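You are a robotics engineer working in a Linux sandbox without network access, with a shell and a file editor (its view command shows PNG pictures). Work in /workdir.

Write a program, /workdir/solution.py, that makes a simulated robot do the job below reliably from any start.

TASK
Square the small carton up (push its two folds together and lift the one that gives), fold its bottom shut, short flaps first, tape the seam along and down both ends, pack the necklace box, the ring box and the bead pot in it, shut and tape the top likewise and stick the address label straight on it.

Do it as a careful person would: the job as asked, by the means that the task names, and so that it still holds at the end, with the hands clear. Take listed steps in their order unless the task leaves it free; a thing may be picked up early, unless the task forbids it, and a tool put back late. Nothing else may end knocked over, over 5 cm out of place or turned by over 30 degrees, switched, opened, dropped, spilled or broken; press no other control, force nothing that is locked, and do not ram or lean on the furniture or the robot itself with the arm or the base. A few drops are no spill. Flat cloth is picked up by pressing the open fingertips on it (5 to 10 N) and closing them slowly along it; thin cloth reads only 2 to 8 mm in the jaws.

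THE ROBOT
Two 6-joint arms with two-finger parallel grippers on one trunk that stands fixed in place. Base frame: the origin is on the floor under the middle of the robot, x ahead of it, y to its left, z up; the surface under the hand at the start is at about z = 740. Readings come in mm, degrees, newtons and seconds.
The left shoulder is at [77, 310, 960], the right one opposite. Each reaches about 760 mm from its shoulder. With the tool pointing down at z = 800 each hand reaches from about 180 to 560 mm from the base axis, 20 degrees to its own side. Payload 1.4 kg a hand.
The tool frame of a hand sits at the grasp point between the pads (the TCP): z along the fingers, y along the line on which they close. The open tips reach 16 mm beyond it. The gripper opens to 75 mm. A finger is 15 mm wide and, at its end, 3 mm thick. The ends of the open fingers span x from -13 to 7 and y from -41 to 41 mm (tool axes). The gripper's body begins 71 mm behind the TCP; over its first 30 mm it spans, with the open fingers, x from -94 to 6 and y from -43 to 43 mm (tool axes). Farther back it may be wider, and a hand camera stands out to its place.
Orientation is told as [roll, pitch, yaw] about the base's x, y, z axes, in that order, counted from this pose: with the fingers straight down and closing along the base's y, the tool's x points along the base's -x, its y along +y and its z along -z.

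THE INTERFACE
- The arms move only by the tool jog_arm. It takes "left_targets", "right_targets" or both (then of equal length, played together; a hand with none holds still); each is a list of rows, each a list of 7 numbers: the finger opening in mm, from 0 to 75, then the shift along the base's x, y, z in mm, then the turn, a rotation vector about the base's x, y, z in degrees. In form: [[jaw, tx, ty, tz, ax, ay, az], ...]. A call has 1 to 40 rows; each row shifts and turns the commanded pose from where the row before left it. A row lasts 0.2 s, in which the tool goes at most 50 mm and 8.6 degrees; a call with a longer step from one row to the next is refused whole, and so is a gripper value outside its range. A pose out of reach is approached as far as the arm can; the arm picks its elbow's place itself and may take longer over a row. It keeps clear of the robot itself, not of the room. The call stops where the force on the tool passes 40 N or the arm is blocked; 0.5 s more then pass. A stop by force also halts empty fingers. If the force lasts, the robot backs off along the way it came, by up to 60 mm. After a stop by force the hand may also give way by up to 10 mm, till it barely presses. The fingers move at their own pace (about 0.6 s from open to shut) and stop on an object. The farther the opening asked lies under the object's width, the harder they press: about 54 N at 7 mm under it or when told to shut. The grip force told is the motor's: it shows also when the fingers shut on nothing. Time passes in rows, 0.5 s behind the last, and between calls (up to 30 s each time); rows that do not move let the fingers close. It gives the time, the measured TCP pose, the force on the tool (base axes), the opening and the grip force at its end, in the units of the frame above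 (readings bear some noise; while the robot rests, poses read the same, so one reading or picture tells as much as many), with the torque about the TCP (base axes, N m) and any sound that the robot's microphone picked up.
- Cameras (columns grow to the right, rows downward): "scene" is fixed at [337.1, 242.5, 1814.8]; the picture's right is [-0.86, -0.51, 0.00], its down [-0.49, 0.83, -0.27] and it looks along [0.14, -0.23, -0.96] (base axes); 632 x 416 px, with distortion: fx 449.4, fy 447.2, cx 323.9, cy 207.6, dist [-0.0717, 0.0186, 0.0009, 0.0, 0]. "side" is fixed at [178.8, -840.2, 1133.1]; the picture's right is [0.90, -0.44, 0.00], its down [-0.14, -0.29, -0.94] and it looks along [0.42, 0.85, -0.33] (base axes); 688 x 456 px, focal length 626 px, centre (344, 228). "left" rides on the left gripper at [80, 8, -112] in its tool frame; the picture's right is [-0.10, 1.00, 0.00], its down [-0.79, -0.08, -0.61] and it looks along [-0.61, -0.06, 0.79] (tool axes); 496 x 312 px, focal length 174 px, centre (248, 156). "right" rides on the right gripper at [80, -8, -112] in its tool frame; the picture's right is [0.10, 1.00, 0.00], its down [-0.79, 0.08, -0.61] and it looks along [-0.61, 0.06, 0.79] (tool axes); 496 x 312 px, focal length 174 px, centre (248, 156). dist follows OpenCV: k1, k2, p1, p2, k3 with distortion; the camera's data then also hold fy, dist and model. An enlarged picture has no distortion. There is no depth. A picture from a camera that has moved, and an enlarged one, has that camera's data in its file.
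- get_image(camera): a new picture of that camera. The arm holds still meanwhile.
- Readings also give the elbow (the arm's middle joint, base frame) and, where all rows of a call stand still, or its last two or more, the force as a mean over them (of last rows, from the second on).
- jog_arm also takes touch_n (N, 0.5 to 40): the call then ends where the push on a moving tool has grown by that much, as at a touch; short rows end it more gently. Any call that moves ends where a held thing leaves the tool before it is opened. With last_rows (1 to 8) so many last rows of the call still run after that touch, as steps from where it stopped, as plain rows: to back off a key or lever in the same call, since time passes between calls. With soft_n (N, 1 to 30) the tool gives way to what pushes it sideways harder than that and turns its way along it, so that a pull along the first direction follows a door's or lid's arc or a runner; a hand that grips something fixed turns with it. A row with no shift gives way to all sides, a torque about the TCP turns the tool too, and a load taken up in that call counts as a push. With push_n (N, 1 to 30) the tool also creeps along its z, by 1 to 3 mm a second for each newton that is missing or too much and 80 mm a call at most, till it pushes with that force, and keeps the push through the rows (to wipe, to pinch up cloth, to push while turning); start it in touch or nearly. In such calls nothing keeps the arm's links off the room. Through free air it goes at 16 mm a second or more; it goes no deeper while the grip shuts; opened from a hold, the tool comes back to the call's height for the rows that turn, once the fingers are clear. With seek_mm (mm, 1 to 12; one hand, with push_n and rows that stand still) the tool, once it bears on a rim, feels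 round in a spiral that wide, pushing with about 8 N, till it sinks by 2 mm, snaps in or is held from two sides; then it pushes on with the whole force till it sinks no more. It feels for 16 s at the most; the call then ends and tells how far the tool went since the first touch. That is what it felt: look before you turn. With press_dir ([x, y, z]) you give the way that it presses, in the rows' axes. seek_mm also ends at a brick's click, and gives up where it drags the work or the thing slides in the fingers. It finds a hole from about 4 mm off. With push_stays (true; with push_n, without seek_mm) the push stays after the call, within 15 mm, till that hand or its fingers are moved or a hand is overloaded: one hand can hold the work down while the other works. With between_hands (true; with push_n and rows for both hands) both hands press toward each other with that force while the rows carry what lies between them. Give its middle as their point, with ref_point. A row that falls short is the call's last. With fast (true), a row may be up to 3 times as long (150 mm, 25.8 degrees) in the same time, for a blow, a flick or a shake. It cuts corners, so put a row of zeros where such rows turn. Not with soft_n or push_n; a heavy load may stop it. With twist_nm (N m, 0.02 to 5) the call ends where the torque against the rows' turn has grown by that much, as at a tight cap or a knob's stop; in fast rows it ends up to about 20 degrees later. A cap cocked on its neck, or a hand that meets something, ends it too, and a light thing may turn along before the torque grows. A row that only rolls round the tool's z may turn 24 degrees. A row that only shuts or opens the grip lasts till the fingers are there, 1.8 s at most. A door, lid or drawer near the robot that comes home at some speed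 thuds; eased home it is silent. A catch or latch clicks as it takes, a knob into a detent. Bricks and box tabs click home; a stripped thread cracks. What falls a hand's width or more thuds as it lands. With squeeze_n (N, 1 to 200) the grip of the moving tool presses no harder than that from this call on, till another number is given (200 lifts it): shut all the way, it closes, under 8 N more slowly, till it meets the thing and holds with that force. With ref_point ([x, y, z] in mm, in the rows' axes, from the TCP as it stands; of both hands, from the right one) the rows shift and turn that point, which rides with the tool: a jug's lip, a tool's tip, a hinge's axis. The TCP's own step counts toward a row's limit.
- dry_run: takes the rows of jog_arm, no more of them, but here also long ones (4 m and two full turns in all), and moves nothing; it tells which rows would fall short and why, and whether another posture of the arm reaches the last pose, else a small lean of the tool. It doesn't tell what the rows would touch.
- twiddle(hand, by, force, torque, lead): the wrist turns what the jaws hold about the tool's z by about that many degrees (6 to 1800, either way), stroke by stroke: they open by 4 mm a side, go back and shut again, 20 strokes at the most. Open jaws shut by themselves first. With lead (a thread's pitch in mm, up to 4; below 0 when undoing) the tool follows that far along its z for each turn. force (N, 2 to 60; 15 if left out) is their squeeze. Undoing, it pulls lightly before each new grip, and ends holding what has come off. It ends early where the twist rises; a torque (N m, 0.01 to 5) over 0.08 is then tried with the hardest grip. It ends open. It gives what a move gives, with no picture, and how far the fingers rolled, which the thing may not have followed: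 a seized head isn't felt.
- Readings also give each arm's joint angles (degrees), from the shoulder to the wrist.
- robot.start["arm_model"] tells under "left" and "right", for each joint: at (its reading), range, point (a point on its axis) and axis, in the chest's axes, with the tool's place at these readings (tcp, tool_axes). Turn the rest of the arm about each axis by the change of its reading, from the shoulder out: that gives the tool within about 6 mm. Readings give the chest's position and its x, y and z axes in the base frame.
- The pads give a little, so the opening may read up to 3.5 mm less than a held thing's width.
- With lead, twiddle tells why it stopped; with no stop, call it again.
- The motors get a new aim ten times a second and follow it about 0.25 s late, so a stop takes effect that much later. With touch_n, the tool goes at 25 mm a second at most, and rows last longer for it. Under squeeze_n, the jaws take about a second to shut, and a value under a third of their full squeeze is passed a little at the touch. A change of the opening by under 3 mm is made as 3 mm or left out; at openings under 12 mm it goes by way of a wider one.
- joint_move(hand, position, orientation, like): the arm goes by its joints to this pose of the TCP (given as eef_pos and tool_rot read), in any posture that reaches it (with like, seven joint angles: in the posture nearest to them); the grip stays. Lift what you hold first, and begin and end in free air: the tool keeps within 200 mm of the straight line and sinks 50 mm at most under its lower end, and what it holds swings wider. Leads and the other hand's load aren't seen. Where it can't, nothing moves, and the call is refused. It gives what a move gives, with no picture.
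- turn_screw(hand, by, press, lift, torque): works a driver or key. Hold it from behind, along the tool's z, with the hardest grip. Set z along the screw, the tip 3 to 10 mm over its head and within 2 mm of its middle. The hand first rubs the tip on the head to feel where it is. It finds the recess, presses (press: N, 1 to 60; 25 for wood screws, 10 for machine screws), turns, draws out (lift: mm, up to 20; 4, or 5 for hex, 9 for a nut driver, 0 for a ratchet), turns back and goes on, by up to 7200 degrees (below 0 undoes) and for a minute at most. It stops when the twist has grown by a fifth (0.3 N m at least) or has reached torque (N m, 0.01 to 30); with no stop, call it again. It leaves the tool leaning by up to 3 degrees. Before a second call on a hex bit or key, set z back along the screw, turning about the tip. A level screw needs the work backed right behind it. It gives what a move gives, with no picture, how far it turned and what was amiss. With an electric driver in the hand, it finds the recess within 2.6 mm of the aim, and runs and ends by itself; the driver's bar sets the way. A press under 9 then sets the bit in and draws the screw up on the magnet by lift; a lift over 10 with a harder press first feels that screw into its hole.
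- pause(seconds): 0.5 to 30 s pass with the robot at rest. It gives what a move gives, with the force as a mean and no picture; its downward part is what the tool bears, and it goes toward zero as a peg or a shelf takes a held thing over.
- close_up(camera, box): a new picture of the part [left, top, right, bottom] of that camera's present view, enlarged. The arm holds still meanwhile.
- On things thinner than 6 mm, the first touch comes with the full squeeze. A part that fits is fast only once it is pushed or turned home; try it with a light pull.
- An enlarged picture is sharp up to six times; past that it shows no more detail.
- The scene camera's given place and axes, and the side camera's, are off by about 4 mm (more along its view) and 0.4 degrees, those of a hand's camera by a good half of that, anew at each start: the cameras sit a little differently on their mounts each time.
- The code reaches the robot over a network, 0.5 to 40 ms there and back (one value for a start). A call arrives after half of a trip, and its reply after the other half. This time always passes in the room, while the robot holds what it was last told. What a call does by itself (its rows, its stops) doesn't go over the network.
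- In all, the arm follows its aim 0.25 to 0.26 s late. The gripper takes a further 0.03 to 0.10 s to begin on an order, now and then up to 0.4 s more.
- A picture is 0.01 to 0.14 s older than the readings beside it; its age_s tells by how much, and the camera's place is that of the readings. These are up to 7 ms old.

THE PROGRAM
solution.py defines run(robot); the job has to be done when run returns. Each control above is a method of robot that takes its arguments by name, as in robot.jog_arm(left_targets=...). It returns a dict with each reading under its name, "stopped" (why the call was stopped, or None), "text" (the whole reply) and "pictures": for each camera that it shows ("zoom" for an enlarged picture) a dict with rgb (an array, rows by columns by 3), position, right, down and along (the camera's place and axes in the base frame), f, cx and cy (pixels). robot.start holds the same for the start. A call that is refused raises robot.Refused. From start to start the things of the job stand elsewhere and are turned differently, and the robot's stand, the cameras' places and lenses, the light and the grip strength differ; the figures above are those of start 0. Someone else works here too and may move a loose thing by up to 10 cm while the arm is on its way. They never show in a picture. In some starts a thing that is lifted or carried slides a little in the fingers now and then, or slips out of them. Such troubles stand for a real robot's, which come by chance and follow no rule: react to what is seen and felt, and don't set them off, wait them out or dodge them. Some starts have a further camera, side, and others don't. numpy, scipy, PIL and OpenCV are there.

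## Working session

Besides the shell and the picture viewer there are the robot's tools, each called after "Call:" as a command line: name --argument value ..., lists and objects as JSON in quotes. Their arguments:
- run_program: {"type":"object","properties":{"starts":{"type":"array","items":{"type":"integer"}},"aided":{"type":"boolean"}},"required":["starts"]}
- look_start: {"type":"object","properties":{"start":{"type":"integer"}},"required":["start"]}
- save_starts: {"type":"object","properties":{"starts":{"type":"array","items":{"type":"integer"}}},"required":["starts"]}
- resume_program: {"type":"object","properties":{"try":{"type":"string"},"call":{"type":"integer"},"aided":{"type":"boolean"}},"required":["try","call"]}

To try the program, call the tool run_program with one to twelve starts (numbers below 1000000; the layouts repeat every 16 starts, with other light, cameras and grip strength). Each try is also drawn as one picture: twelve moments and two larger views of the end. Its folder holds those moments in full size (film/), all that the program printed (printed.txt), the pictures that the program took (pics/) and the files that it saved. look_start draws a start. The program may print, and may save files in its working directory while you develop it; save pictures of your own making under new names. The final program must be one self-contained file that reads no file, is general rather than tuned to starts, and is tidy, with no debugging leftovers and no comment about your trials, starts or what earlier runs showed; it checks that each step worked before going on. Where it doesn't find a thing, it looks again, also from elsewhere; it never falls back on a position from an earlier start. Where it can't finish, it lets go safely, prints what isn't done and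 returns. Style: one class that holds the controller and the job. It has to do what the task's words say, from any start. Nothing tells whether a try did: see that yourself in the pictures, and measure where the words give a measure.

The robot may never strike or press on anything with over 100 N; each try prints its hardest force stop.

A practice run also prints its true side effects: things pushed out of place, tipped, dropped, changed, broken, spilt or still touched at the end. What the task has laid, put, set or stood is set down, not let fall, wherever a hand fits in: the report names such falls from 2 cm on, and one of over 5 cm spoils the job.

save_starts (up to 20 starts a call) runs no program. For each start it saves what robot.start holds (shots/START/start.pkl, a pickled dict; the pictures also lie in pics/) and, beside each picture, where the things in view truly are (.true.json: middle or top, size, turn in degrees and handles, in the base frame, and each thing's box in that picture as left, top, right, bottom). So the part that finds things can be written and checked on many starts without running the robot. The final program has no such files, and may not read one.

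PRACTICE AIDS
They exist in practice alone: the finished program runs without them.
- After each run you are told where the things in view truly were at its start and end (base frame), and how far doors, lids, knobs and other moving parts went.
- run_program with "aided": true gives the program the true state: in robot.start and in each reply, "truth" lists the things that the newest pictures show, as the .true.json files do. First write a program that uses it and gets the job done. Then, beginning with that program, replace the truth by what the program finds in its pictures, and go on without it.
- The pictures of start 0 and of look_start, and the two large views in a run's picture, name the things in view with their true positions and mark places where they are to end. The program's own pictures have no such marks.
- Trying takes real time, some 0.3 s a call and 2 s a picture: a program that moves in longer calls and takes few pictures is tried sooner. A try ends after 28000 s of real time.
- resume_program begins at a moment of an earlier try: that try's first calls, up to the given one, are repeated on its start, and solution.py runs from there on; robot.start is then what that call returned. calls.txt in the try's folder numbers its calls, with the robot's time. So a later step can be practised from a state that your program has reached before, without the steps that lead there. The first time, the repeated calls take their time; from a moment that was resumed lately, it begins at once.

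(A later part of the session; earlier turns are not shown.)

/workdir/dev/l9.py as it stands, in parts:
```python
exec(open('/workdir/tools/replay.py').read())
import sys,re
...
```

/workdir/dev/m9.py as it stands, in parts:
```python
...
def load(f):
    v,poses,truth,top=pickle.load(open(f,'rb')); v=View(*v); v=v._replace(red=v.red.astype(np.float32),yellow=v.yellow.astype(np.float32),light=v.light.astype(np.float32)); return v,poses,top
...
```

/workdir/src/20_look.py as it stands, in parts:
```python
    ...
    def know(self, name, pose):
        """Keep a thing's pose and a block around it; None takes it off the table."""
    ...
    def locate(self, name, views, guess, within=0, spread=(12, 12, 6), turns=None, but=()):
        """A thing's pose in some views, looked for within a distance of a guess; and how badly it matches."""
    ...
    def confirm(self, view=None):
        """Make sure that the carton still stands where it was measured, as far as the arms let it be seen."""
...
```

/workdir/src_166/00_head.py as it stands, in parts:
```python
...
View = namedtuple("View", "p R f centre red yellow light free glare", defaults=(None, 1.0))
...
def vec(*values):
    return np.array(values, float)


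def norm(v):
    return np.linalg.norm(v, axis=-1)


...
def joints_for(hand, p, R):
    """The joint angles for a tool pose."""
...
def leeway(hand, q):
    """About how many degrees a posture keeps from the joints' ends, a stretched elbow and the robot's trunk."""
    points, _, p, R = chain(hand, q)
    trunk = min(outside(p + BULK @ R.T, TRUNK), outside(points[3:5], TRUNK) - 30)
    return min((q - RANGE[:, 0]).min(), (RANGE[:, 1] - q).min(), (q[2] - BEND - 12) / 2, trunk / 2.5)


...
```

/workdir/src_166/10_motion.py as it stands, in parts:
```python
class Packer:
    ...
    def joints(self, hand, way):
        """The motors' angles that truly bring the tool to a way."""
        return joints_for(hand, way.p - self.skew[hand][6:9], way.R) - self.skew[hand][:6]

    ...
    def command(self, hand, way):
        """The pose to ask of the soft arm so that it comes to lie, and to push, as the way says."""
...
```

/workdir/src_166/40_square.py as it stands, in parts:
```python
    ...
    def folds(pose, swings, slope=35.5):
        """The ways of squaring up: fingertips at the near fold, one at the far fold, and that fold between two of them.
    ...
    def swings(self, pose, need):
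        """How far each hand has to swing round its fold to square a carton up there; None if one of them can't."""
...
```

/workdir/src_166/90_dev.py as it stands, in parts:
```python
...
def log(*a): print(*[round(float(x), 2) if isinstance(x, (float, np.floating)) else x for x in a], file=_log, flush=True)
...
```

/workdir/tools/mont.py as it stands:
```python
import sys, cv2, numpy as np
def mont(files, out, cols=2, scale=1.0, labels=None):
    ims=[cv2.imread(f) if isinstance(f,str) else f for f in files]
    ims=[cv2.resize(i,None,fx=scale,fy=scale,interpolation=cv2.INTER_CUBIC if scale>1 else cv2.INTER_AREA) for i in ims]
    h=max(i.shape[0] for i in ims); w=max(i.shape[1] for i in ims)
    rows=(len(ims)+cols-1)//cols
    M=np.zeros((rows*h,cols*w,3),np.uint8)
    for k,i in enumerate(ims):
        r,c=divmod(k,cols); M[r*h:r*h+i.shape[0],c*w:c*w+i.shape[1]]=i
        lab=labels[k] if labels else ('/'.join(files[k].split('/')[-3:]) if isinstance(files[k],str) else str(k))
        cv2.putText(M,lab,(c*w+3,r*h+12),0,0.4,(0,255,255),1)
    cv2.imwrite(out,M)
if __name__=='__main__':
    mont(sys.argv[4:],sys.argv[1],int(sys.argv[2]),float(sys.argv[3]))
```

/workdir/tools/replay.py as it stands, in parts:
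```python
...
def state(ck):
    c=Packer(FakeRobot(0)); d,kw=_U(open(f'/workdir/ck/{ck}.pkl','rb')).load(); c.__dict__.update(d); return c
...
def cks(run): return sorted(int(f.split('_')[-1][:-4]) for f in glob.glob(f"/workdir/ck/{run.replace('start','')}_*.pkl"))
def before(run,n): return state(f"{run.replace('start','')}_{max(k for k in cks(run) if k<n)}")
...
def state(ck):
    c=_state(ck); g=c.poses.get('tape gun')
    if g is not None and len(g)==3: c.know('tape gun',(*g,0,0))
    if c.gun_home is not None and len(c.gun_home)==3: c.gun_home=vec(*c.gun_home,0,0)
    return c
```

```bash
cd /workdir && for s in 116 124 125; do echo == $s; grep -B3 -A3 TROUBLE runs/166_start$s/log.txt | sed 's/wall None.*//; s/the commanded pose is now the measured one//' | cut -c1-330; done; cat src/40_square.py
```

```text
== 116
   m#622 0.03 [ 445 -112  -38    0    1   90   90   90   90   90]  
STEP #623 1223s stick the label on
   !#629 stopped in row 1 (left hand): the force on the tool passed its limit at 40 N (the readings are from after the stop); 
TROUBLE #629 an arm was stopped (stopped in row 1 (left hand): the force on the tool passed its limit at 40 N (the readings are from after the stop); ) ['stick_label:1995', 'take_label:1987', 'go:608', 'move:2195', 'move:605', 'play:631']
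   m#637 0.03 [ 445 -112  -38    0    1   90   90   90   90   90]  
STEP #638 1249s stick the label on
   !#645 stopped in row 2 (left hand): the force on the tool passed its limit at 40 N (the readings are from after the stop); 
TROUBLE #645 an arm was stopped (stopped in row 2 (left hand): the force on the tool passed its limit at 40 N (the readings are from after the stop); ) ['stick_label:1995', 'take_label:1987', 'go:608', 'move:2195', 'move:605', 'play:631']
   m#652 0.03 [ 445 -111  -38    0    2   90   90   90   90   90]  
STEP #653 1275s stick the label on
confirm 0
== 124
      t#in hand [-0.9  1.1  2.6 -0.2 -0.6 -0.5] 0.02 [ 0.6  0.6 -4.8]
confirm 0
   !#195 stopped in row 6 (left hand): the arm was blocked (hand on something outside); 
TROUBLE #195 an arm was stopped (stopped in row 6 (left hand): the arm was blocked (hand on something outside); ) ['tape:1907', 'tape_seam:1869', 'go:608', 'move:2195', 'move:605', 'play:631']
      t#in hand [-0.8  0.9  3.6 -0.5 -0.2 -0.5] 0.02 [ 0.7  1.  -4.4]
   m#212 0.10 [ 432 -108  -41    0    2   85   85   38   38    0]  
STEP #213 470s slide the carton to where it can tape the bottom
--
      t#in hand [-0.2  1.1  2.7 -0.  -0.  -0.1] 0.02 [ 0.2 -0.6 -2.7]
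confirm 0
   !#540 stopped in row 5 (left hand): the arm was blocked (hand on something outside); 
TROUBLE #540 an arm was stopped (stopped in row 5 (left hand): the arm was blocked (hand on something outside); ) ['tape:1907', 'tape_seam:1869', 'go:608', 'move:2195', 'move:605', 'play:631']
      t#in hand [ 0.1  1.1  3.4 -0.5 -0.3  0.9] 0.01 [-0.4 -3.8 -4.3]
   m#557 0.05 [ 433 -107  -43    0    2   85   85   38   38   90]  
STEP #558 1173s slide the carton to where it can tape the top
== 125
      t#375 took necklace box 43.3 11.6
seen necklace box [381.9  22.5   2.    0. ] 0.03
seen necklace box [458.3  -2.   -0.4   0. ] 0.11
TROUBLE #391 the necklace box is out of reach ['pack:1609', 'pick:1084', 'plan:1598']
   m#397 0.04 [ 484 -186  -56    0    2    0    0    0   -3   90]  
STEP #398 814s pack the necklace box
seen necklace box [458.7  -5.4   1.7   0. ] 0.02
    # ---------------------------------------------------------------- squaring the carton up

    @staticmethod
    def flat_points(pose):
        return placed([grid(np.linspace(-102, 242, 13), np.linspace(-122, 122, 9), (8,))], *pose)[0]

    @staticmethod
    def folds(pose, swings, slope=35.5):
        """The ways of squaring up: fingertips at the near fold, one at the far fold, and that fold between two of them.

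        The tips slope so that, with one corner on the table, another one meets the fold between its two walls."""
        seam, Q = level(pose[2]), turn(Z, pose[2] + 90)
        R = Q @ turn(Z, -swings[1]) @ turn(X, slope) @ DOWN @ turn(Z, -58)
        heel, upper = vec(7, -40.5, 16), vec(7, 37.5, 16)
        near, aside = vec(*pose[:2], TABLE) - seam * 112 - Q[:, 0] * 16, Q[:, 0] * (Q[:, 0] @ R @ (NIB - upper) - 20)

        def stop(along=0.0, down=0.0, up=0.0, lean=35, back=0.0):
            tool = Q @ turn(Z, swings[0]) @ turn(X, -lean) @ DOWN
            return touch(near + Z * (up + 3.5) - seam * back, tool, 0, seam * along - Z * down, vec(0, -3, 16))

        def edge(force=0.0, down=0.0, up=0.0, back=0.0):
            span = aside + seam * np.sqrt(341 ** 2 - up ** 2) + Z * (up + R[2] @ (NIB - heel))
            return touch(near + span + seam * back, R, 75, -unit(span) * force - Z * down, NIB)

        def notch(angle, along=0.0, down=0.0, off=NONE):
            span = aside + seam * (204 + 140 * cos(angle) + 12 * max(0, -cos(angle) / sin(angle)))
            way = touch(near + span + off + Z * (7 + 140 * sin(angle) - R[2] @ (upper - NIB)), R, 75, -unit(span) * along, NIB)
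            return way._replace(force=way.force - Z * down, torque=way.torque + touch(NONE, R, 75, -Z * down, upper).torque)

        return stop, edge, notch

    def swings(self, pose, need):
        """How far each hand has to swing round its fold to square a carton up there; None if one of them can't."""
        def ease(hand, swing):
            stop, edge, notch = self.folds(pose, (swing, swing))
            ways = {"left": [stop(), stop(up=60), *(stop(lean=48, up=up, back=0.65 * up) for up in (0, 25, 50))],
                    "right": [edge(back=24), edge(up=50, back=24), notch(65), notch(135)]}
            return self.ease(hand, ways[hand], FIXED)

        found = [next((swing for swing in options if ease(hand, swing) > need), None)
                 for hand, options in (("left", (0, 10, 20)), ("right", range(16, 49, 8)))]
        return None if None in found else found

    def work_place(self):
        """Poses through which the flat carton can slide to a place where both hands can square it up."""
        start = self.poses["flat carton"]
        goals = sorted(grid(range(430, 501, 10), range(-210, -69, 10), range(-92, -67, 4)),
                       key=lambda goal: norm((goal - (456, -140, -84)) * vec(1, 0.6, 2)))
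        first = self.gap(self.flat_points(start), FIXED)
        for need, goal in [(3.5, start)] * bool((np.abs(start - (460, -140, -81)) <= (35, 70, 13)).all()) + list(product((8, 6, 4), goals)):
            if self.gap(self.flat_points(goal), FIXED) < 2 * need or not self.swings(goal, need):
                continue
            for detour in sorted(grid((-50, 0, 50), (-50, 0, 50), (0,)), key=norm):
                path = [start + (goal - start) * s + detour * sin(180 * s) for s in np.linspace(0, 1, 13)]
                if all(self.gap(self.flat_points(pose), FIXED) > min(first - 1, 8) for pose in path):
                    return path
        raise Trouble("there is no room to square the carton up")

    def drag(self, path, pull):
        """Slide the flat carton through some poses, with the fingertips of both hands pressed on it."""
        half = path[len(path) // 2]
        towards = turn(Z, -half[2]) @ unit(vec(60, 300, 0) - vec(*half[:2], 0) - 70 * level(half[2]))
        lines, tools = {}, {}
        for hand, side in SIDE.items():
            spot = vec(70, 0, 0) + side * 100 * towards
            lines[hand] = [placed([spot + Z * np.interp(spot[0], (-100, 40), (6, 11))], *pose)[0] for pose in path]
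            facing = unit(vec(60, 300 * side, 0) - lines[hand][0] * vec(1, 1, 0))
            tools[hand] = self.reaching(hand, [*lines[hand], lines[hand][0] + Z * 60, lines[hand][-1] + Z * 60], grasp_axes(facing, -8))

        def ways(k, up=0.0, press=0.0, pull=0.0):
            return [touch(line[k] + Z * up, tools[hand], 0, unit(line[max(k, 1)] - line[max(k, 1) - 1] + Z * 1e-3) * pull - Z * press)
                    for hand, line in lines.items()]

        self.approach(*ways(0, 60))
        self.move(*ways(0, 12), speed=100)
        self.move(*ways(0, 0, 6), speed=30, rest=1)
        self.move(*zip(*[ways(k, 0, 6, pull) for k in range(len(path))]), speed=70, rest=1)
        self.move(*zip(ways(-1, 0, 4), ways(-1, 4), ways(-1, 60)), speed=100)
        self.know("flat carton", path[-1])

    def make_room(self):
        """Put the goods out of the way and slide the flat carton to the place of work."""
        for attempt in range(6):
            path = self.work_place()
            goal = path[-1]
            zone = [self.flat_points(pose) for pose in path[::2]] + placed([grid((-190, -150, -110), range(-80, 81, 20), (8,))], *goal)
            self.clear_away(np.vstack([*zone, WORK]))
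            self.park("left")
            self.measure_flat()
            if norm(self.poses["flat carton"] - path[0]) > 8:
                continue
            if norm(goal - path[0]) < 4:
                return
            strokes = int(abs(goal[2] - path[0][2]) / 45) + 1
            self.drag(path[:int(np.ceil(12 / strokes)) + 1], 2.4 + 0.4 * attempt)
            self.park("left", "right")
            self.measure_flat(); log('dragged', path[0], goal, self.poses["flat carton"])
        raise Trouble("the flat carton can't be slid into place")

    def square_up(self):
        """Push the carton's two folds together, harder and harder, and lift the one that gives."""
        self.make_room()
        pose = self.poses["flat carton"]
        stop, edge, notch = self.folds(pose, self.swings(pose, 6) or self.swings(pose, 2))

        def span():
            return norm(self.tip("left") - self.tip("right", NIB))

        self.approach(stop(up=60), edge(up=50, back=24))
        self.move(stop(up=8), edge(up=8, back=24), speed=100, rest=1)
        self.move(stop(0, 6), edge(0, 2.5, back=24), speed=25)
        self.move([stop(3, 6), stop(7, 6), stop(7, 6)], [edge(7, 2), edge(10), edge(10, up=25)], speed=35, rest=1)
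        flat = span(); log('flat', flat)
        if abs(flat - 337) > 10:
            raise Trouble("the folds weren't caught")
        self.know("carton", (*pose[:2] - 2 * level(pose[2])[:2], pose[2], 90, 9, 0, 0, 0, 0, 0))
        for force in (23, 28, 33):
            self.move(stop(0.8 * force, 6), edge(force, up=28), speed=60, rest=2)
            self.move([stop(11, 6), stop(7, 6)], [edge(15, up=52), notch(45, 8, 1)], speed=80, rest=1); log('span', force, span())
            if flat - span() > 9:
                break
        if not 9 < flat - span() < 45:
            raise Trouble("the fold didn't give")
        self.bend_over(stop, notch, level(pose[2]))

    def reopen(self):
        """Square up a carton that has sunk back part of the way."""
        x, y, yaw, _, skewed = self.poses["carton"][:5]
        seam = level(yaw)
        pose = vec(x, y, yaw) - (72 * sin(skewed) + 4) * seam
        stop, _, notch = self.folds(pose, self.swings(pose, 2) or (0, 24))
        self.approach(stop(up=60), notch(90 - skewed, off=Z * 4 + seam * 45))
        self.move([stop(up=8), stop(0, 6)], [notch(90 - skewed, off=seam * gap) for gap in (30, 15)], speed=60, rest=1)
        self.move([stop(3, 6), stop(7, 6)], [notch(90 - skewed, 3), notch(max(90 - skewed, 45), 8, 1)], speed=50, rest=1)
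        self.expect(x=pose[0], y=pose[1], skewed=9)
        self.bend_over(stop, notch, seam)

    def bend_over(self, stop, notch, seam):
        """Bend the walls so far past upright that they spring back to about square."""
        self.move([stop(4, 6, lean=lean) for lean in (38, 44, 48)], [notch(*step) for step in ((65, 5, 3), (88, 3.5, 5), (105, 2, 7))], speed=45)
        self.go("left", [stop(lean=48), stop(lean=48, up=160, back=104)])
        self.go("right", [notch(120, 0.5, 7), notch(135, 0, 7)], speed=80, rest=2)
        self.go("right", [notch(120, 0, 2), notch(105, 0, 1), notch(90), notch(78, off=Z * 4), notch(78, off=Z * 60 + seam * 25)], speed=70)
```

View /workdir/runs/166_start115/film.png

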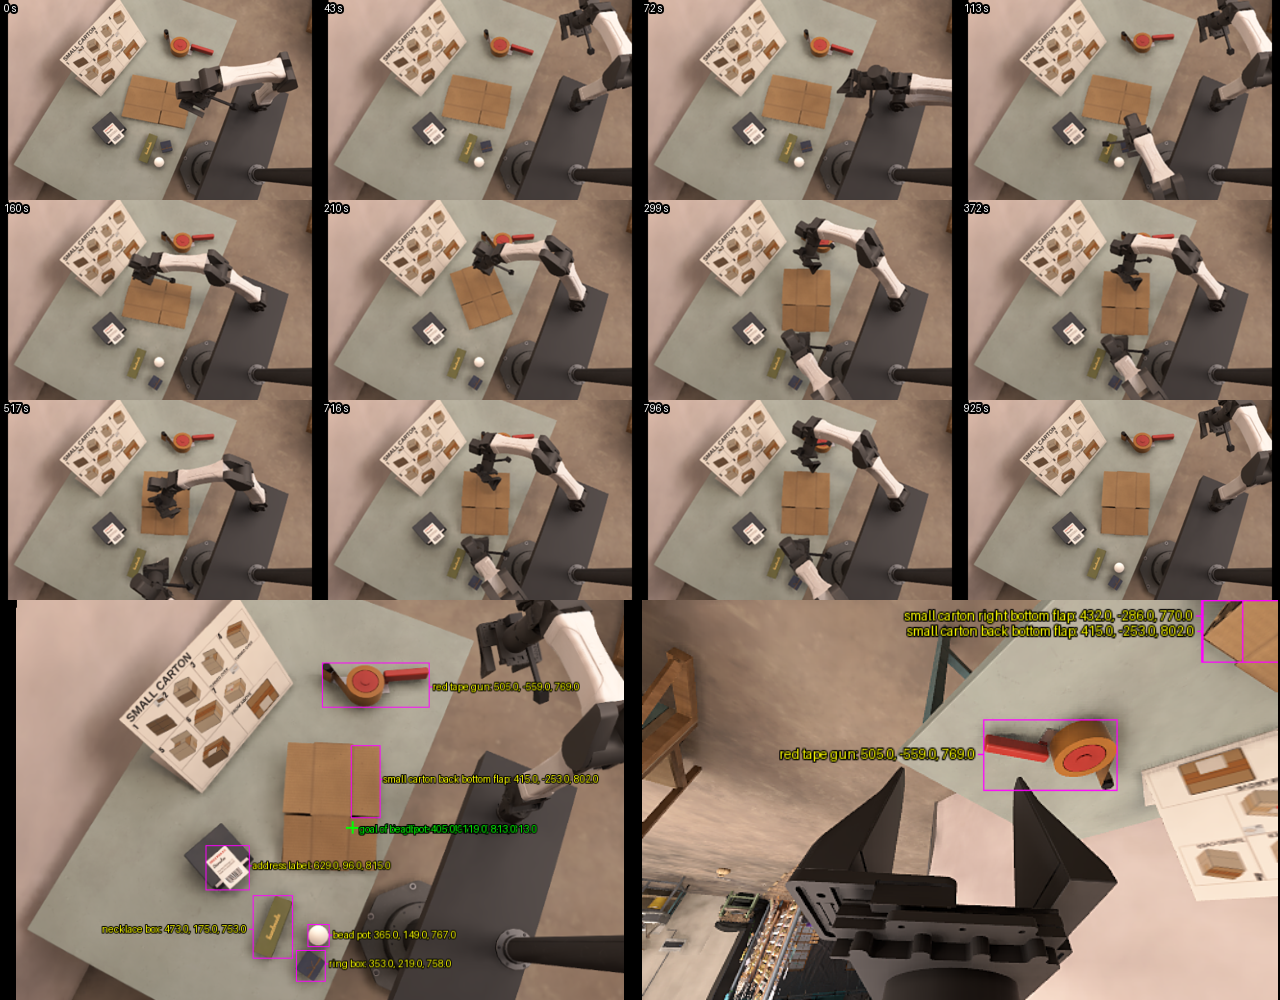

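```bash
cd /workdir && sed -n 125,165p runs/166_start115/calls.txt; ls runs/166_start115/pics | grep png | sed -n 30,70p | tr '\n' ' '; grep -n "TROUBLE #139" runs/166_start115/log.txt | cut -c200-500; grep -l "bend_over" runs/1[3-6]*/log.txt
```

```text
125 231.9 s jog_arm
126 233.8 s jog_arm
127 239.7 s jog_arm
128 243.2 s jog_arm
129 243.2 s close_up
130 243.4 s close_up
131 247.8 s jog_arm
132 252.9 s jog_arm
133 252.9 s close_up
134 254.3 s jog_arm
135 256.7 s jog_arm
136 261.0 s jog_arm
137 263.2 s jog_arm
138 265.1 s jog_arm
139 268.8 s jog_arm
140 271.2 s jog_arm
141 272.7 s jog_arm
142 274.0 s jog_arm
143 276.4 s jog_arm
144 277.7 s jog_arm
145 279.1 s jog_arm
146 282.5 s jog_arm
147 283.3 s joint_move
148 288.4 s jog_arm
149 289.1 s joint_move
150 289.1 s close_up
151 289.6 s close_up
152 293.6 s jog_arm
153 298.7 s jog_arm
154 298.7 s close_up
155 301.3 s jog_arm
156 303.5 s jog_arm
157 307.4 s jog_arm
158 309.1 s jog_arm
159 311.3 s jog_arm
160 315.2 s jog_arm
161 318.7 s jog_arm
162 322.9 s jog_arm
163 322.9 s close_up
164 323.2 s close_up
165 327.7 s jog_arm
077_zoom.png 078_zoom.png 081_left.png 085_left.png 098_left.png 104_left.png 118_zoom.png 122_zoom.png 131_zoom.png 132_zoom.png 136_zoom.png 144_zoom.png 145_zoom.png 149_zoom.png 157_zoom.png 158_zoom.png 162_zoom.png 181_zoom.png 182_zoom.png 186_zoom.png 196_zoom.png 197_zoom.png 201_zoom.png 211_zoom.png 212_zoom.png 215_zoom.png 226_zoom.png 227_zoom.png 230_zoom.png 240_zoom.png 241_zoom.png 244_zoom.png 254_zoom.png 255_zoom.png 259_zoom.png 269_zoom.png 270_zoom.png 273_zoom.png 283_zoom.png 284_zoom.png 287_zoom.png ['square_up:1306', 'bend_over:1322', 'move:2195', 'move:605', 'play:631']
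runs/153_start102/log.txt
runs/153_start91/log.txt
runs/166_start115/log.txt
```

```bash
cd /workdir && cat src/00_head.py | sed -n 20,217p; ./mk.sh dev/go.py; sed -n '1987p;1322p;1869p' solution.py; cat tools/replay.py | head -50
```

```text
TIPS = np.array(list(product((-8, 7), (-3, 3), (16,))), float)     # their corners, when they are shut
NIB = np.array([-8.0, -37.5, 16.0])         # the corner of an open finger that catches the flat carton's fold
LENS = np.array([80.0, 0.0, -112.0])        # a hand's camera in the tool's frame
SIDE = {"left": 1, "right": -1}
OTHER = {"left": "right", "right": "left"}

# The arms: link lengths, joint ranges and joint stiffness (N m / rad).
UPPER, FORE, LINK = 264.0, np.hypot(245, 60), 74.0
BEND = np.degrees(np.arctan2(60, 245))
HAND = np.array([44.0, 0.0, 166.3])
RANGE = np.array([[-148, 173], [-88, 118], [2, 175], [-88, 88], [2, 178], [-118, 118]], float)
STIFF = np.array([80.0, 80.0, 80.0, 10.0, 10.0, 10.0])
LAG = 105.0         # how far a command may lie beyond the tool without the arm's being taken for blocked
# How far an arm may differ from its readings: six joint zeros, its base's place and its camera's place.
SKEW_SPREAD = np.array([0.7, 0.4, 0.5, 2.5, 1.5, 3.0, 15, 12, 4, 2.5, 2.5, 2.5])

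# Where a hand is wanted: TCP, tool axes, opening, and the force and the torque about the TCP that it exerts.
Way = namedtuple("Way", "p R jaw force torque")
# A block: its middle, its axes and half of its size.
Block = namedtuple("Block", "p R half")
# A picture: the camera, three colour maps (logarithms, 0 on the table top), where the robot hides nothing,
# and the greatest light that it can show.
View = namedtuple("View", "p R f centre red yellow light free glare", defaults=(None, 1.0))

TRUNK = Block(np.zeros(3), np.eye(3), np.array([182.0, 600, 892]))          # what the robot keeps its hands out of
BULK = np.array([(0, 0, 16), *product((6, -94), (-43, 43), (-71, -101)), *product((-14, -74), (-30, 30), (-195,)),
                 *product((80,), (-15, 15), (-112,))], float)               # the hand's outermost points


class Trouble(Exception):
    """A step has failed."""


# -------------------------------------------------------------------- geometry

def vec(*values):
    return np.array(values, float)


def norm(v):
    return np.linalg.norm(v, axis=-1)


def unit(v):
    return v / norm(v)


def sin(degrees):
    return np.sin(np.radians(degrees))


def cos(degrees):
    return np.cos(np.radians(degrees))


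def heading(v):
    return np.degrees(np.arctan2(v[1], v[0]))


def level(degrees):
    """The level direction with this heading."""
    return vec(cos(degrees), sin(degrees), 0)


def nearest(angle, to, period=360):
    return to + (angle - to + period / 2) % period - period / 2


def turn(axis, degrees=1.0):
    """The matrix of a turn about an axis, or of a rotation vector in degrees."""
    return cv2.Rodrigues(np.radians(np.asarray(axis, float) * degrees))[0]


def turn_vector(R):
    return np.degrees(Rotation.from_matrix(R).as_rotvec())


def axes(z, x):
    """Tool axes with the fingers along z and the camera's side towards x."""
    z = unit(z)
    x = unit(x - z * (x @ z))
    return np.column_stack([x, np.cross(z, x), z])


def grid(xs, ys, zs):
    return np.array(list(product(xs, ys, zs)), float)


def grown(points, by):
    return (points[:, None] + grid(*[(-by, by)] * 3)).reshape(-1, 3)


def corners(block, grow=0.0):
    return block.p + (grid(*[(-1, 1)] * 3) * (block.half + grow)) @ block.R.T


def around(points, yaw):
    """The upright block, turned by yaw, that holds some points."""
    R = turn(Z, yaw)
    low, high = (points @ R).min(axis=0), (points @ R).max(axis=0)
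    return Block(R @ (low + high) / 2, R, (high - low) / 2)


def outside(points, block):
    """How far the nearest of some points lies outside a block (below 0: inside)."""
    beyond = np.abs((points - block.p) @ block.R) - block.half
    return (norm(np.maximum(beyond, 0)) + np.minimum(beyond.max(axis=1), 0)).min()


# -------------------------------------------------------------------- the arms

def joints_for(hand, p, R):
    """The joint angles for a tool pose."""
    side = SIDE[hand]
    wrist = p - R @ HAND - vec(60, 300 * side, 960)
    swing = heading(wrist)
    local = turn(Z, -swing) @ R
    pitch = np.degrees(np.arctan2(-local[2, 2], local[0, 2]))
    yaw = np.degrees(np.arcsin(np.clip(local[1, 2], -1, 1)))
    rest = (turn(Y, pitch) @ turn(Z, yaw)).T @ local
    roll = np.degrees(np.arctan2(rest[2, 1], rest[1, 1]))
    out, up = np.hypot(*wrist[:2]) - 20 - LINK * cos(pitch), wrist[2] + LINK * sin(pitch)
    elbow = np.degrees(np.arccos(np.clip((out ** 2 + up ** 2 - UPPER ** 2 - FORE ** 2) / (2 * UPPER * FORE), -1, 1)))
    shoulder = np.degrees(np.arctan2(out, up) - np.arctan2(FORE * sin(elbow), UPPER + FORE * cos(elbow)))
    return vec(-side * swing, shoulder, elbow + BEND, pitch - (shoulder + elbow + BEND - 90), 90 + side * yaw, -side * roll)


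def chain(hand, q):
    """Points on the six joints' axes, those axes, the TCP and the tool axes at some joint angles."""
    side = SIDE[hand]
    base, R1 = vec(60, 300 * side, 960), turn(Z, -side * q[0])
    shoulder = base + R1 @ vec(20, 0, 0)
    elbow = shoulder + R1 @ turn(Y, q[1]) @ vec(0, 0, UPPER)
    R3 = R1 @ turn(Y, q[1] + q[2] - 90)
    fourth = elbow + R3 @ vec(245, 0, 60)
    R4 = R3 @ turn(Y, q[3])
    wrist = fourth + R4 @ vec(LINK, 0, 0)
    R = R4 @ turn(Z, side * (q[4] - 90)) @ turn(X, -side * q[5]) @ turn(Y, 90)
    points = np.array([base, shoulder, elbow, fourth, wrist, wrist])
    hinges = np.array([-side * Z, R1[:, 1], R1[:, 1], R1[:, 1], side * R4[:, 2], -side * R[:, 2]])
    return points, hinges, wrist + R @ HAND, R


def leeway(hand, q):
    """About how many degrees a posture keeps from the joints' ends, a stretched elbow and the robot's trunk."""
    points, _, p, R = chain(hand, q)
    trunk = min(outside(p + BULK @ R.T, TRUNK), outside(points[3:5], TRUNK) - 30)
    return min((q - RANGE[:, 0]).min(), (RANGE[:, 1] - q).min(), (q[2] - BEND - 12) / 2, trunk / 2.5)


def spine(hand, q):
    """Points along the middle of an arm, from the shoulder into the hand."""
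    points, _, p, R = chain(hand, q)
    knots = [*points[1:5], p + R @ vec(0, 0, -86)]
    return np.vstack([np.linspace(a, b, count) for a, b, count in zip(knots, knots[1:], (8, 12, 4, 5))])


def hand_parts(jaw):
    """The fingers, the gripper's body, its motor and the camera as convex parts in the tool's frame."""
    sections = ((-8, 16, 3), (-25, -5, 7), (-60, -35, 15), (-100, -52, 24), (-94, -71, 24))
    fingers = [np.vstack([grid((7, x / 2, x), (s * jaw / 2, s * (jaw / 2 + thick)), (z,)) for x, z, thick in sections])
               for s in (1, -1)]
    return fingers + [grid(range(-94, 7, 20), (-43, -14, 14, 43), (-71, -101)), grid((-14, -74), (-30, 30), (-130, -166, -195)),
                      grid((10, 40, 68, 92), (-20, 20), (-100, -124))]


def wrist_motor(hand, p, R):
    """Points of the motor that stands out from the wrist at a tool pose."""
    wrist = p - R @ HAND
    aside = level(heading(wrist - vec(60, 300 * SIDE[hand], 0)) + 90)
    out = unit(np.cross(R[:, 2], aside))
    return wrist + grid((50, 100), (-27, 27), (-27, 27)) @ np.array([out, aside, np.cross(out, aside)])


def touch(point, R, jaw=0.0, push=NONE, at=TIP):
    """The way that brings the tool's point `at` to a point and pushes there."""
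    lever = R @ at
    return Way(point - lever, R, jaw, np.asarray(push, float), np.cross(lever, push) / 1000)


def grasp_axes(side, tilt=0.0, lean=0.0):
    """Tool axes for a grip from above with the camera on a side; a tilt takes the hand away from that side."""
    R = axes(-Z, side)
    return turn(R[:, 0], lean) @ turn(R[:, 1], tilt) @ R


def carried(way, pose, goal):
    """The way that goes along with a thing from one pose on the table to another."""
    T = turn(Z, goal[2] - pose[2])
    return way._replace(p=vec(*goal[:2], 0) + T @ (way.p - vec(*pose[:2], 0)), R=T @ way.R)


def between(a, b, share):
    R = turn(turn_vector(b.R @ a.R.T), share) @ a.R
    return Way(a.p + (b.p - a.p) * share, R, b.jaw, a.force + (b.force - a.force) * share,
               a.torque + (b.torque - a.torque) * share)


built
        self.move([stop(4, 6, lean=lean) for lean in (38, 44, 48)], [notch(*step) for step in ((65, 5, 3), (88, 3.5, 5), (105, 2, 7))], speed=45)
        self.go("left", hold(0, 40, 15), speed=25, rest=1)
        self.go("left", ways[0]._replace(jaw=0), rest=4)
exec(open('/workdir/tools/fake.py').read().split('class Fake(')[0])
import glob, os
class _U(pickle.Unpickler):
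    def persistent_load(self, n): return globals()[n]
_S=pickle.load(open('/workdir/shots/0/start.pkl','rb'))
def _mount(h):
    c=Packer(FakeRobot(0)); p,R=c.reading(h); pic=_S['pictures'][h]
    return R.T@(np.array(pic['position'])-p), R.T@np.column_stack([pic[k] for k in ('right','down','along')])
MOUNT={h:_mount(h) for h in SIDE}
def picture(f):
    d=json.load(open(f[:-4]+'.json')); d['rgb']=cv2.imread(f)[...,::-1]; return d
def state(ck):
    c=Packer(FakeRobot(0)); d,kw=_U(open(f'/workdir/ck/{ck}.pkl','rb')).load(); c.__dict__.update(d); return c
def view_of(c,f,jaw=75):
    d=picture(f); cam=f[:-4].split('_')[-1]
    if cam in SIDE:
        m,M=MOUNT[cam]; R=np.column_stack([d[k] for k in ('right','down','along')])@M.T; u,_,v=np.linalg.svd(R); R=u@v
        c.read[cam+'_eef_pos']=np.array(d['position'])-R@m; c.read[cam+'_tool_rot']=Rotation.from_matrix(R@DOWN).as_euler('xyz',degrees=True); c.read[cam+'_width']=jaw
    return c.view(cam if cam in SIDE else 'scene',d),d['rgb']
def numbered(run):
    """call number -> picture file"""
    calls=[int(l.split()[0]) for l in open(f'/workdir/runs/{run}/calls.txt') if l.split()[3] in ('get_image','close_up')]
    fs=[f for f in sorted(glob.glob(f'/workdir/runs/{run}/pics/*.png')) if not os.path.basename(f).startswith('000')]
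    assert len(calls)==len(fs),(len(calls),len(fs))
    return dict(zip(calls,fs))
def cks(run): return sorted(int(f.split('_')[-1][:-4]) for f in glob.glob(f"/workdir/ck/{run.replace('start','')}_*.pkl"))
def before(run,n): return state(f"{run.replace('start','')}_{max(k for k in cks(run) if k<n)}")
def draw(rgb,view,parts,col=(255,255,0),k=1):
    out=rgb
    for part in parts: cv2.polylines(out,[cv2.convexHull(np.round((project(view,part)*k-0.5)*16).astype(np.int32))],True,col,1,cv2.LINE_AA,4)
    return out
def show(sight):
    v,m,kn=sight; return (np.dstack([m*kn,m*kn,m*kn+0.4*~kn])*255).clip(0,255).astype(np.uint8)
import sys; sys.path.insert(0,'/workdir/tools')
from mont import mont
_state=state
def state(ck):
    c=_state(ck); g=c.poses.get('tape gun')
    if g is not None and len(g)==3: c.know('tape gun',(*g,0,0))
    if c.gun_home is not None and len(c.gun_home)==3: c.gun_home=vec(*c.gun_home,0,0)
    return c
```

```bash
cd /workdir && cat > /tmp/t6.py <<'E'
exec(open('/workdir/tools/replay.py').read())
import re
np.set_printoptions(precision=1,suppress=True,linewidth=200)
for f in sorted(glob.glob('/workdir/runs/1[56][368]_start*/log.txt')):
    s=open(f).read(); m=re.findall(r'dragged .*\] \[(.*)\]\nflat ([\d.]+)\nspan (\d+) ([\d.]+)',s)
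    if not m: continue
    run=f.split('/')[3]; pose=vec(*map(float,m[0][0].split()))
    c=state(f"{run.replace('start','')}_{cks(run)[1]}"); c.know('flat carton',pose)
    g=[k for k in cks(run) if k>0]
    c2=state(f"{run.replace('start','')}_{g[2]}"); c.know('tape gun',c2.poses['tape gun'])
    sw=c.swings(pose,6) or c.swings(pose,2)
    stop,edge,notch=c.folds(pose,sw)
    out=[]
    for st in ((88,3.5,5),(105,2,7)):
        w=notch(*st); q=c.joints('right',w); qc=joints_for('right',*c.command('right',w))
        out+= [q.round(), round(leeway('right',qc),1), round(norm(c.command('right',w)[0]-w.p))]
    print(run,'STOP' if 'bend_over' in s else '    ',pose,sw,m[0][1:],*out)
E
python3 /tmp/t6.py; grep -h -A1 "bend_over" runs/153_start102/log.txt runs/153_start91/log.txt | cut -c1-150
```

```text
TROUBLE #115 an arm was stopped (stopped in row 7 (right hand): the force on the tool passed its limit at 40 N (the readings are from after the stop);
   m#127 0.02 [ 444 -110  -73   90   -2    0    0    0    0    0]  wall None bot None None None None top None None None None
--
TROUBLE #114 an arm was stopped (stopped in row 17 (right hand): the force on the tool passed its limit at 40 N (the readings are from after the stop)
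   m#125 0.03 [ 448 -208  -68   90   47    0    0    0    0    0]  wall None bot None None None None top None None None None
```

```bash
cd /workdir && cat > /tmp/t6.py <<'E'
exec(open('/workdir/tools/replay.py').read())
import re
np.set_printoptions(precision=1,suppress=True,linewidth=200)
for f in sorted(glob.glob('/workdir/runs/1[56][368]_start*/log.txt')):
    s=open(f).read(); m=re.findall(r'dragged [^\n]*\] \[([^\n\[]*)\]\n(?:confirm[^\n]*\n)?flat ([\d.]+)\nspan (\d+) ([\d.]+)',s)
    if not m: continue
    run=f.split('/')[3]; pose=vec(*map(float,m[0][0].split()))
    g=[k for k in cks(run) if k>0]
    c=state(f"{run.replace('start','')}_{g[2]}")
    sw=c.swings(pose,6) or c.swings(pose,2)
    stop,edge,notch=c.folds(pose,sw)
    out=[]
    for st in ((88,3.5,5),(105,2,7)):
        w=notch(*st); q=c.joints('right',w); qc=joints_for('right',*c.command('right',w))
        out+= [q.round(), round(leeway('right',qc),1), round(norm(c.command('right',w)[0]-w.p))]
    print(run,'STOP' if 'bend_over' in s else '    ',pose,sw,m[0][1:],*out)
E
python3 /tmp/t6.py
```

```text
153_start100      [ 469.2 -149.1  -81. ] [0, 24] ('337.65', '23', '322.31') [ -0.  31.  87.  48.  54. -35.] 31.4 18 [  5.  30.  91.  43.  56. -28.] 33.3 18
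153_start101      [ 467.3 -140.   -83.5] [0, 16] ('337.04', '23', '321.65') [  2.  36.  81.  59.  55. -42.] 27.9 26 [  7.  35.  83.  53.  56. -36.] 29.4 26
153_start102 STOP [ 451.6 -131.4  -78.8] [0, 24] ('337.46', '23', '321.55') [  4.  31.  87.  49.  60. -39.] 31.3 24 [ 10.  30.  91.  44.  61. -33.] 33.1 26
153_start91 STOP [ 442.1 -191.2  -86.9] [20, 24] ('337.28', '23', '322.18') [ -6.  20. 105.  42.  54. -40.] 40.1 26 [ -0.  18. 108.  37.  55. -32.] 41.8 26
153_start92      [ 465.8 -137.7  -81.8] [0, 24] ('337.7', '23', '321.44') [  3.  27.  94.  45.  58. -38.] 34.7 27 [  8.  26.  97.  39.  59. -32.] 36.3 30
153_start93      [ 472.8 -137.7  -80.7] [0, 32] ('338.33', '23', '325.76') [ -0.  33.  85.  48.  57. -31.] 30.3 18 [  5.  32.  89.  43.  58. -25.] 32.2 31
153_start94      [ 433.5 -180.1  -78.7] [0, 16] ('334.58', '23', '319.42') [ -5.  32.  86.  63.  55. -56.] 24.8 17 [ -0.  29.  92.  56.  55. -50.] 32.5 22
153_start95      [ 466.6 -139.2  -84. ] [0, 16] ('335.7', '23', '317.91') [  2.  29.  90.  51.  57. -44.] 32.7 27 [  7.  28.  93.  45.  58. -38.] 34.2 27
153_start96      [ 463.1 -141.2  -84.2] [20, 16] ('335.95', '23', '319.74') [  1.  30.  89.  51.  55. -42.] 32.2 22 [  6.  29.  92.  45.  56. -35.] 33.7 22
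153_start99      [ 469.7 -143.   -80.2] [0, 24] ('339.12', '23', '322.92') [ -0.  36.  80.  57.  53. -41.] 27.8 18 [  5.  34.  84.  51.  54. -35.] 29.9 24
158_start103      [ 477.  -137.1  -78.5] [0, 24] ('336.23', '23', '319.19') [  3.  35.  81.  53.  58. -39.] 28.4 23 [  8.  33.  85.  47.  59. -33.] 30.5 25
158_start105      [ 458.  -161.6  -82.7] [10, 16] ('333.5', '23', '317.37') [ -2.  33.  85.  55.  55. -51.] 29.9 15 [  3.  31.  88.  49.  56. -44.] 32.0 20
158_start107      [ 455.5 -183.8  -86.7] [20, 16] ('339.85', '23', '324.42') [ -6.  27.  94.  51.  53. -49.] 34.6 22 [ -0.  26.  97.  46.  54. -43.] 36.4 23
158_start108      [ 465.8 -138.5  -81.6] [0, 24] ('336.94', '23', '320.11') [  2.  27.  93.  45.  58. -39.] 34.4 25 [  8.  26.  96.  40.  59. -33.] 36.0 29
158_start109      [ 467.9 -139.5  -79.1] [0, 24] ('337.9', '23', '322.25') [  1.  33.  85.  53.  55. -41.] 30.1 23 [  6.  32.  89.  48.  56. -35.] 32.1 26
158_start110      [ 448.3 -176.   -76.5] [20, 24] ('338.75', '23', '321.57') [ -4.  32.  86.  58.  55. -48.] 29.3 20 [  2.  29.  91.  51.  56. -41.] 33.4 21
158_start111      [ 464.6 -141.5  -83.5] [0, 16] ('332.59', '23', '316.83') [  1.  32.  85.  54.  56. -47.] 30.0 16 [  6.  31.  88.  48.  57. -40.] 31.7 21
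158_start112      [ 455.2 -142.2  -84.7] [20, 16] ('337.46', '23', '321.17') [ -0.  30.  89.  51.  54. -42.] 32.0 14 [  5.  29.  92.  46.  55. -36.] 33.5 18
166_start115 STOP [ 466.7 -144.5  -75.8] [0, 24] ('334.33', '23', '319.34') [ -0.  36.  80.  60.  53. -47.] 27.0 23 [  5.  34.  85.  54.  53. -41.] 30.1 26
166_start116      [ 467.2 -152.1  -79.7] [0, 24] ('334.79', '23', '319.34') [ -1.  29.  90.  49.  54. -38.] 32.5 21 [  4.  28.  94.  44.  55. -31.] 34.6 22
166_start117      [ 465.6 -140.7  -82.7] [0, 24] ('336.37', '23', '321.82') [  0.  31.  88.  52.  56. -35.] 31.8 24 [  5.  30.  91.  47.  57. -29.] 33.5 30
166_start118      [ 455.7 -133.   -79.6] [0, 24] ('334.95', '23', '318.16') [  4.  30.  90.  49.  60. -39.] 32.5 22 [  9.  28.  93.  43.  61. -33.] 34.2 25
166_start119      [ 477.9 -137.7  -80.4] [0, 24] ('336.85', '23', '319.31') [  2.  34.  84.  50.  58. -37.] 29.6 24 [  7.  32.  87.  45.  59. -31.] 31.5 27
166_start121      [ 458.6 -171.1  -82.6] [10, 16] ('335.3', '23', '317.85') [ -4.  33.  84.  56.  55. -52.] 29.6 15 [  2.  31.  88.  50.  56. -46.] 31.8 19Traceback (most recent call last):
  File "/tmp/t6.py", line 11, in <module>
    stop,edge,notch=c.folds(pose,sw)
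                    ~~~~~~~^^^^^^^^^
  File "<string>", line 1195, in folds
TypeError: 'NoneType' object is not subscriptable
```

```bash
cd /workdir && cat dev/m9.py; cat > /tmp/t7.py <<'E'
exec(open('/workdir/tools/replay.py').read())
np.set_printoptions(precision=1,suppress=True,linewidth=200)
for run,n in (('166_start115',150),('166_start115',202),('153_start91',125),('153_start102',127),('166_start116',None),('166_start119',None),('166_start120',None)):
    n=n or int(sorted(glob.glob(f'/workdir/runs/{run}/v*.pkl'))[0][-7:-4])
    v,poses,truth,top=pickle.load(open(f'/workdir/runs/{run}/v{n:03d}.pkl','rb'))
    v=View(*v); v=v._replace(red=v.red.astype(np.float32),yellow=v.yellow.astype(np.float32),light=v.light.astype(np.float32))
    c=before(run,n); c.poses=dict(poses); c.poses.pop('flat carton',None); p=poses['carton']; print(run,n,p,v.p)
    for sk in (0,15,30,45,55,65,75):
        g=p.copy(); g[4]=sk
        a,m=c.locate('carton',[v],g,100,(12,12,5,0,0),turns=15); b,m2=c.locate('carton',[v],a,0,(12,12,5,0,8))
        print('  ',sk,a[:5],round(m,3),b[:5],round(m2,3))
E
python3 /tmp/t7.py
```

```text
exec(open('/workdir/tools/replay.py').read())
import sys,re
log=lambda *a:print('     ',*a)
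def load(f):
    v,poses,truth,top=pickle.load(open(f,'rb')); v=View(*v); v=v._replace(red=v.red.astype(np.float32),yellow=v.yellow.astype(np.float32),light=v.light.astype(np.float32)); return v,poses,top
def test(run,n,expected=None):
    v,poses,top=load(f'/workdir/runs/{run}/v{n:03d}.pkl'); c=before(run,n)
    try:
        nxt=state(f"{run.replace('start','')}_{min(k for k in cks(run) if k>=n)}"); c.creased=nxt.creased; c.packed=nxt.packed
    except Exception: pass
    c.former=c.poses.get('carton'); c.poses={}; c.things={}
    for k,p in poses.items(): c.know(k,p)
    if 'carton' not in c.poses: return
    if expected is not None: c.know('carton',expected)
    e=c.poses['carton'].copy(); c.overview=lambda *a:v; c.misfit=9
    try: c.measure()
    except Trouble as t: print('TROUBLE',t)
    return c,e,v
if __name__=='__main__':
  for run in sys.argv[1:]:
    for d in sorted(glob.glob(f'/workdir/runs/{run}_start*')):
        r=os.path.basename(d); out=[]
        for f in sorted(glob.glob(d+'/v*.pkl')):
            n=int(f[-7:-4])
            if not before(r,n).packed: continue
            x=test(r,n)
            if x: c,e,v=x; d_=c.poses['carton']-e; out.append(f"{n}:{c.misfit:.2f}"+(f"{d_.round().astype(int)}" if np.abs(d_).max()>2.5 else ''))
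        print(r,*out,flush=True)
166_start115 150 [ 480.8 -166.2  -67.1   90.    41.9    0.     0.     0.     0.     0. ] [ 349.9  147.4 1847.7]
   0 [ 483.5 -174.4  -67.6   90.     0. ] 0.221 [ 480.9 -166.2  -67.1   90.    42.1] 0.05
   15 [ 478.7 -160.4  -67.3   90.    15. ] 0.195 [ 480.9 -166.3  -67.1   90.    42. ] 0.05
   30 [ 479.1 -161.7  -67.3   90.    30. ] 0.089 [ 480.9 -166.2  -67.1   90.    42.1] 0.05
   45 [ 481.6 -167.6  -67.    90.    45. ] 0.053 [ 480.9 -166.2  -67.1   90.    41.9] 0.05
   55 [ 483.8 -173.4  -67.2   90.    55. ] 0.054 [ 481.1 -166.5  -67.    90.    42.5] 0.05
   65 [ 486.2 -179.1  -67.1   90.    65. ] 0.049 [ 489.9 -188.4  -67.2   90.    85.7] 0.047
   75 [ 488.2 -183.7  -67.1   90.    75. ] 0.054 [ 489.7 -188.2  -67.3   90.    84.7] 0.047
166_start115 202 [ 477.3 -151.8  -67.8   90.    45.1    0.     0.     0.     0.     0. ] [ 349.9  147.4 1847.7]
   0 [ 480.7 -158.   -66.9   90.     0. ] 0.241 [ 477.4 -152.1  -67.5   90.    45.6] 0.062
   15 [ 474.3 -144.   -68.1   90.    15. ] 0.214 [ 477.5 -152.1  -67.6   90.    45.7] 0.062
   30 [ 474.8 -145.8  -68.1   90.    30. ] 0.106 [ 478.3 -152.9  -67.7   90.    48.1] 0.064
   45 [ 477.5 -151.8  -67.7   90.    45. ] 0.061 [ 478.2 -152.5  -67.5   90.    48. ] 0.064
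   55 [ 479.8 -157.4  -67.6   90.    55. ] 0.063 [ 485.9 -171.5  -67.7   90.    85. ] 0.036
   65 [ 482.2 -162.6  -67.6   90.    65. ] 0.052 [ 486.1 -171.7  -67.6   90.    85.8] 0.035
   75 [ 484.1 -167.4  -67.6   90.    75. ] 0.042 [ 486.1 -171.8  -67.6   90.    85.9] 0.035
153_start91 125 [ 447.8 -207.6  -68.1   90.    47.1    0.     0.     0.     0.     0. ] [ 260.1  -68.8 1847.1]
   0 [ 450.5 -229.7  -62.7   90.     0. ] 0.211 [ 447.7 -207.5  -68.1   90.    46.9] 0.027
   15 [ 445.8 -216.9  -64.    90.    15. ] 0.174 [ 447.8 -207.6  -68.2   90.    47.4] 0.027
   30 [ 446.2 -209.4  -67.    90.    30. ] 0.099 [ 447.7 -207.5  -68.1   90.    47.1] 0.027
   45 [ 447.1 -207.1  -68.1   90.    45. ] 0.029 [ 447.6 -207.5  -68.1   90.    46.8] 0.028
   55 [ 449.9 -208.7  -68.2   90.    55. ] 0.031 [ 447.7 -207.5  -68.2   90.    46.8] 0.028
   65 [ 452.7 -210.   -68.1   90.    65. ] 0.051 [ 447.7 -207.5  -68.    90.    47.1] 0.027
   75 [ 455.9 -213.4  -68.1   90.    75. ] 0.068 [ 447.7 -207.5  -68.2   90.    47. ] 0.027
153_start102 127 [ 444.2 -110.   -72.5   90.    -1.9    0.     0.     0.     0.     0. ] [ 220.   210.1 1915.4]
   0 [ 444.2 -110.   -72.6   90.     0. ] 0.03 [ 444.3 -110.   -72.5   90.    -1.8] 0.017
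   15 [ 445.5 -111.5  -72.8   90.    15. ] 0.139 [ 444.2 -110.   -72.5   90.    -1.8] 0.017
   30 [ 446.4 -109.   -73.    90.    30. ] 0.219 [ 444.2 -110.   -72.5   90.    -1.9] 0.017
   45 [ 458.1 -138.4  -73.2   90.    45. ] 0.278 [ 444.3 -110.   -72.5   90.    -1.8] 0.017
   55 [ 463.  -149.8  -72.7   90.    55. ] 0.303 [ 444.2 -110.   -72.5   90.    -1.8] 0.017
   65 [ 467.8 -157.7  -71.4   90.    65. ] 0.316 [ 452.9 -128.2  -72.4   90.   142.8] 0.044
   75 [ 471.6 -163.9  -70.    90.    75. ] 0.318 [ 453.  -128.5  -72.5   90.   142.6] 0.044
166_start116 143 [ 473.1 -153.9  -71.    90.     6.9    0.     0.     0.     0.     0. ] [ 275.4  287.2 1756.4]
   0 [ 473.  -153.5  -71.1   90.     0. ] 0.069 [ 473.1 -153.9  -71.    90.     6.9] 0.019
   15 [ 474.7 -157.9  -71.    90.    15. ] 0.058 [ 473.1 -153.8  -71.    90.     6.9] 0.019
   30 [ 478.3 -166.4  -71.    90.    30. ] 0.135 [ 473.1 -153.9  -71.    90.     6.9] 0.019
   45 [ 484.3 -180.7  -70.6   90.    45. ] 0.186 [ 473.1 -153.8  -71.    90.     6.9] 0.019
   55 [ 488.6 -191.1  -70.4   90.    55. ] 0.204 [ 473.1 -153.9  -71.    90.     6.9] 0.019
   65 [ 491.9 -199.2  -70.3   90.    65. ] 0.211 [ 487.4 -190.   -71.1   90.   112.5] 0.097
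   75 [ 494.5 -205.6  -70.2   90.    75. ] 0.207 [ 487.5 -189.7  -71.    90.   112.8] 0.097
166_start119 111 [ 483.4 -140.2  -71.9   90.     6.5    0.     0.     0.     0.     0. ] [ 234.1  327.8 1791. ]
   0 [ 483.4 -140.2  -72.    90.     0. ] 0.066 [ 483.4 -140.2  -72.    90.     6.5] 0.02
   15 [ 485.  -143.4  -72.    90.    15. ] 0.061 [ 483.4 -140.1  -72.    90.     6.6] 0.02
   30 [ 488.6 -150.3  -72.    90.    30. ] 0.135 [ 483.3 -140.1  -72.    90.     6.6] 0.02
   45 [ 494.8 -163.6  -71.5   90.    45. ] 0.184 [ 483.4 -140.1  -71.9   90.     6.6] 0.02
   55 [ 499.4 -172.3  -70.6   90.    55. ] 0.201 [ 483.4 -140.1  -71.9   90.     6.6] 0.02
   65 [ 503.8 -181.5  -70.2   90.    65. ] 0.207 [ 499.4 -177.2  -71.7   90.   110.8] 0.093
   75 [ 507.9 -188.   -69.4   90.    75. ] 0.203 [ 499.5 -177.2  -71.5   90.   110.8] 0.094
166_start120 113 [ 469.  -188.1  -81.    90.     5.8    0.     0.     0.     0.     0. ] [ 273.6   32.  1870.3]
   0 [ 469.4 -191.2  -80.5   90.     0. ] 0.079 [ 469.  -188.2  -80.9   90.     5.6] 0.033
   15 [ 469.1 -185.2  -81.    90.    15. ] 0.093 [ 469.  -188.2  -80.8   90.     5.7] 0.033
   30 [ 470.4 -180.7  -81.3   90.    30. ] 0.164 [ 469.  -188.1  -80.9   90.     5.8] 0.033
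   45 [ 472.7 -178.1  -81.    90.    45. ] 0.229 [ 469.  -188.1  -80.9   90.     5.7] 0.033
   55 [ 473.9 -178.2  -80.1   90.    55. ] 0.262 [ 469.  -188.1  -81.    90.     5.8] 0.033
   65 [ 479.2 -195.5  -78.6   90.    65. ] 0.289 [ 469.  -188.1  -81.    90.     5.8] 0.033
   75 [ 481.2 -193.1  -76.7   90.    75. ] 0.303 [ 475.6 -206.7  -80.    90.   145.6] 0.041
```

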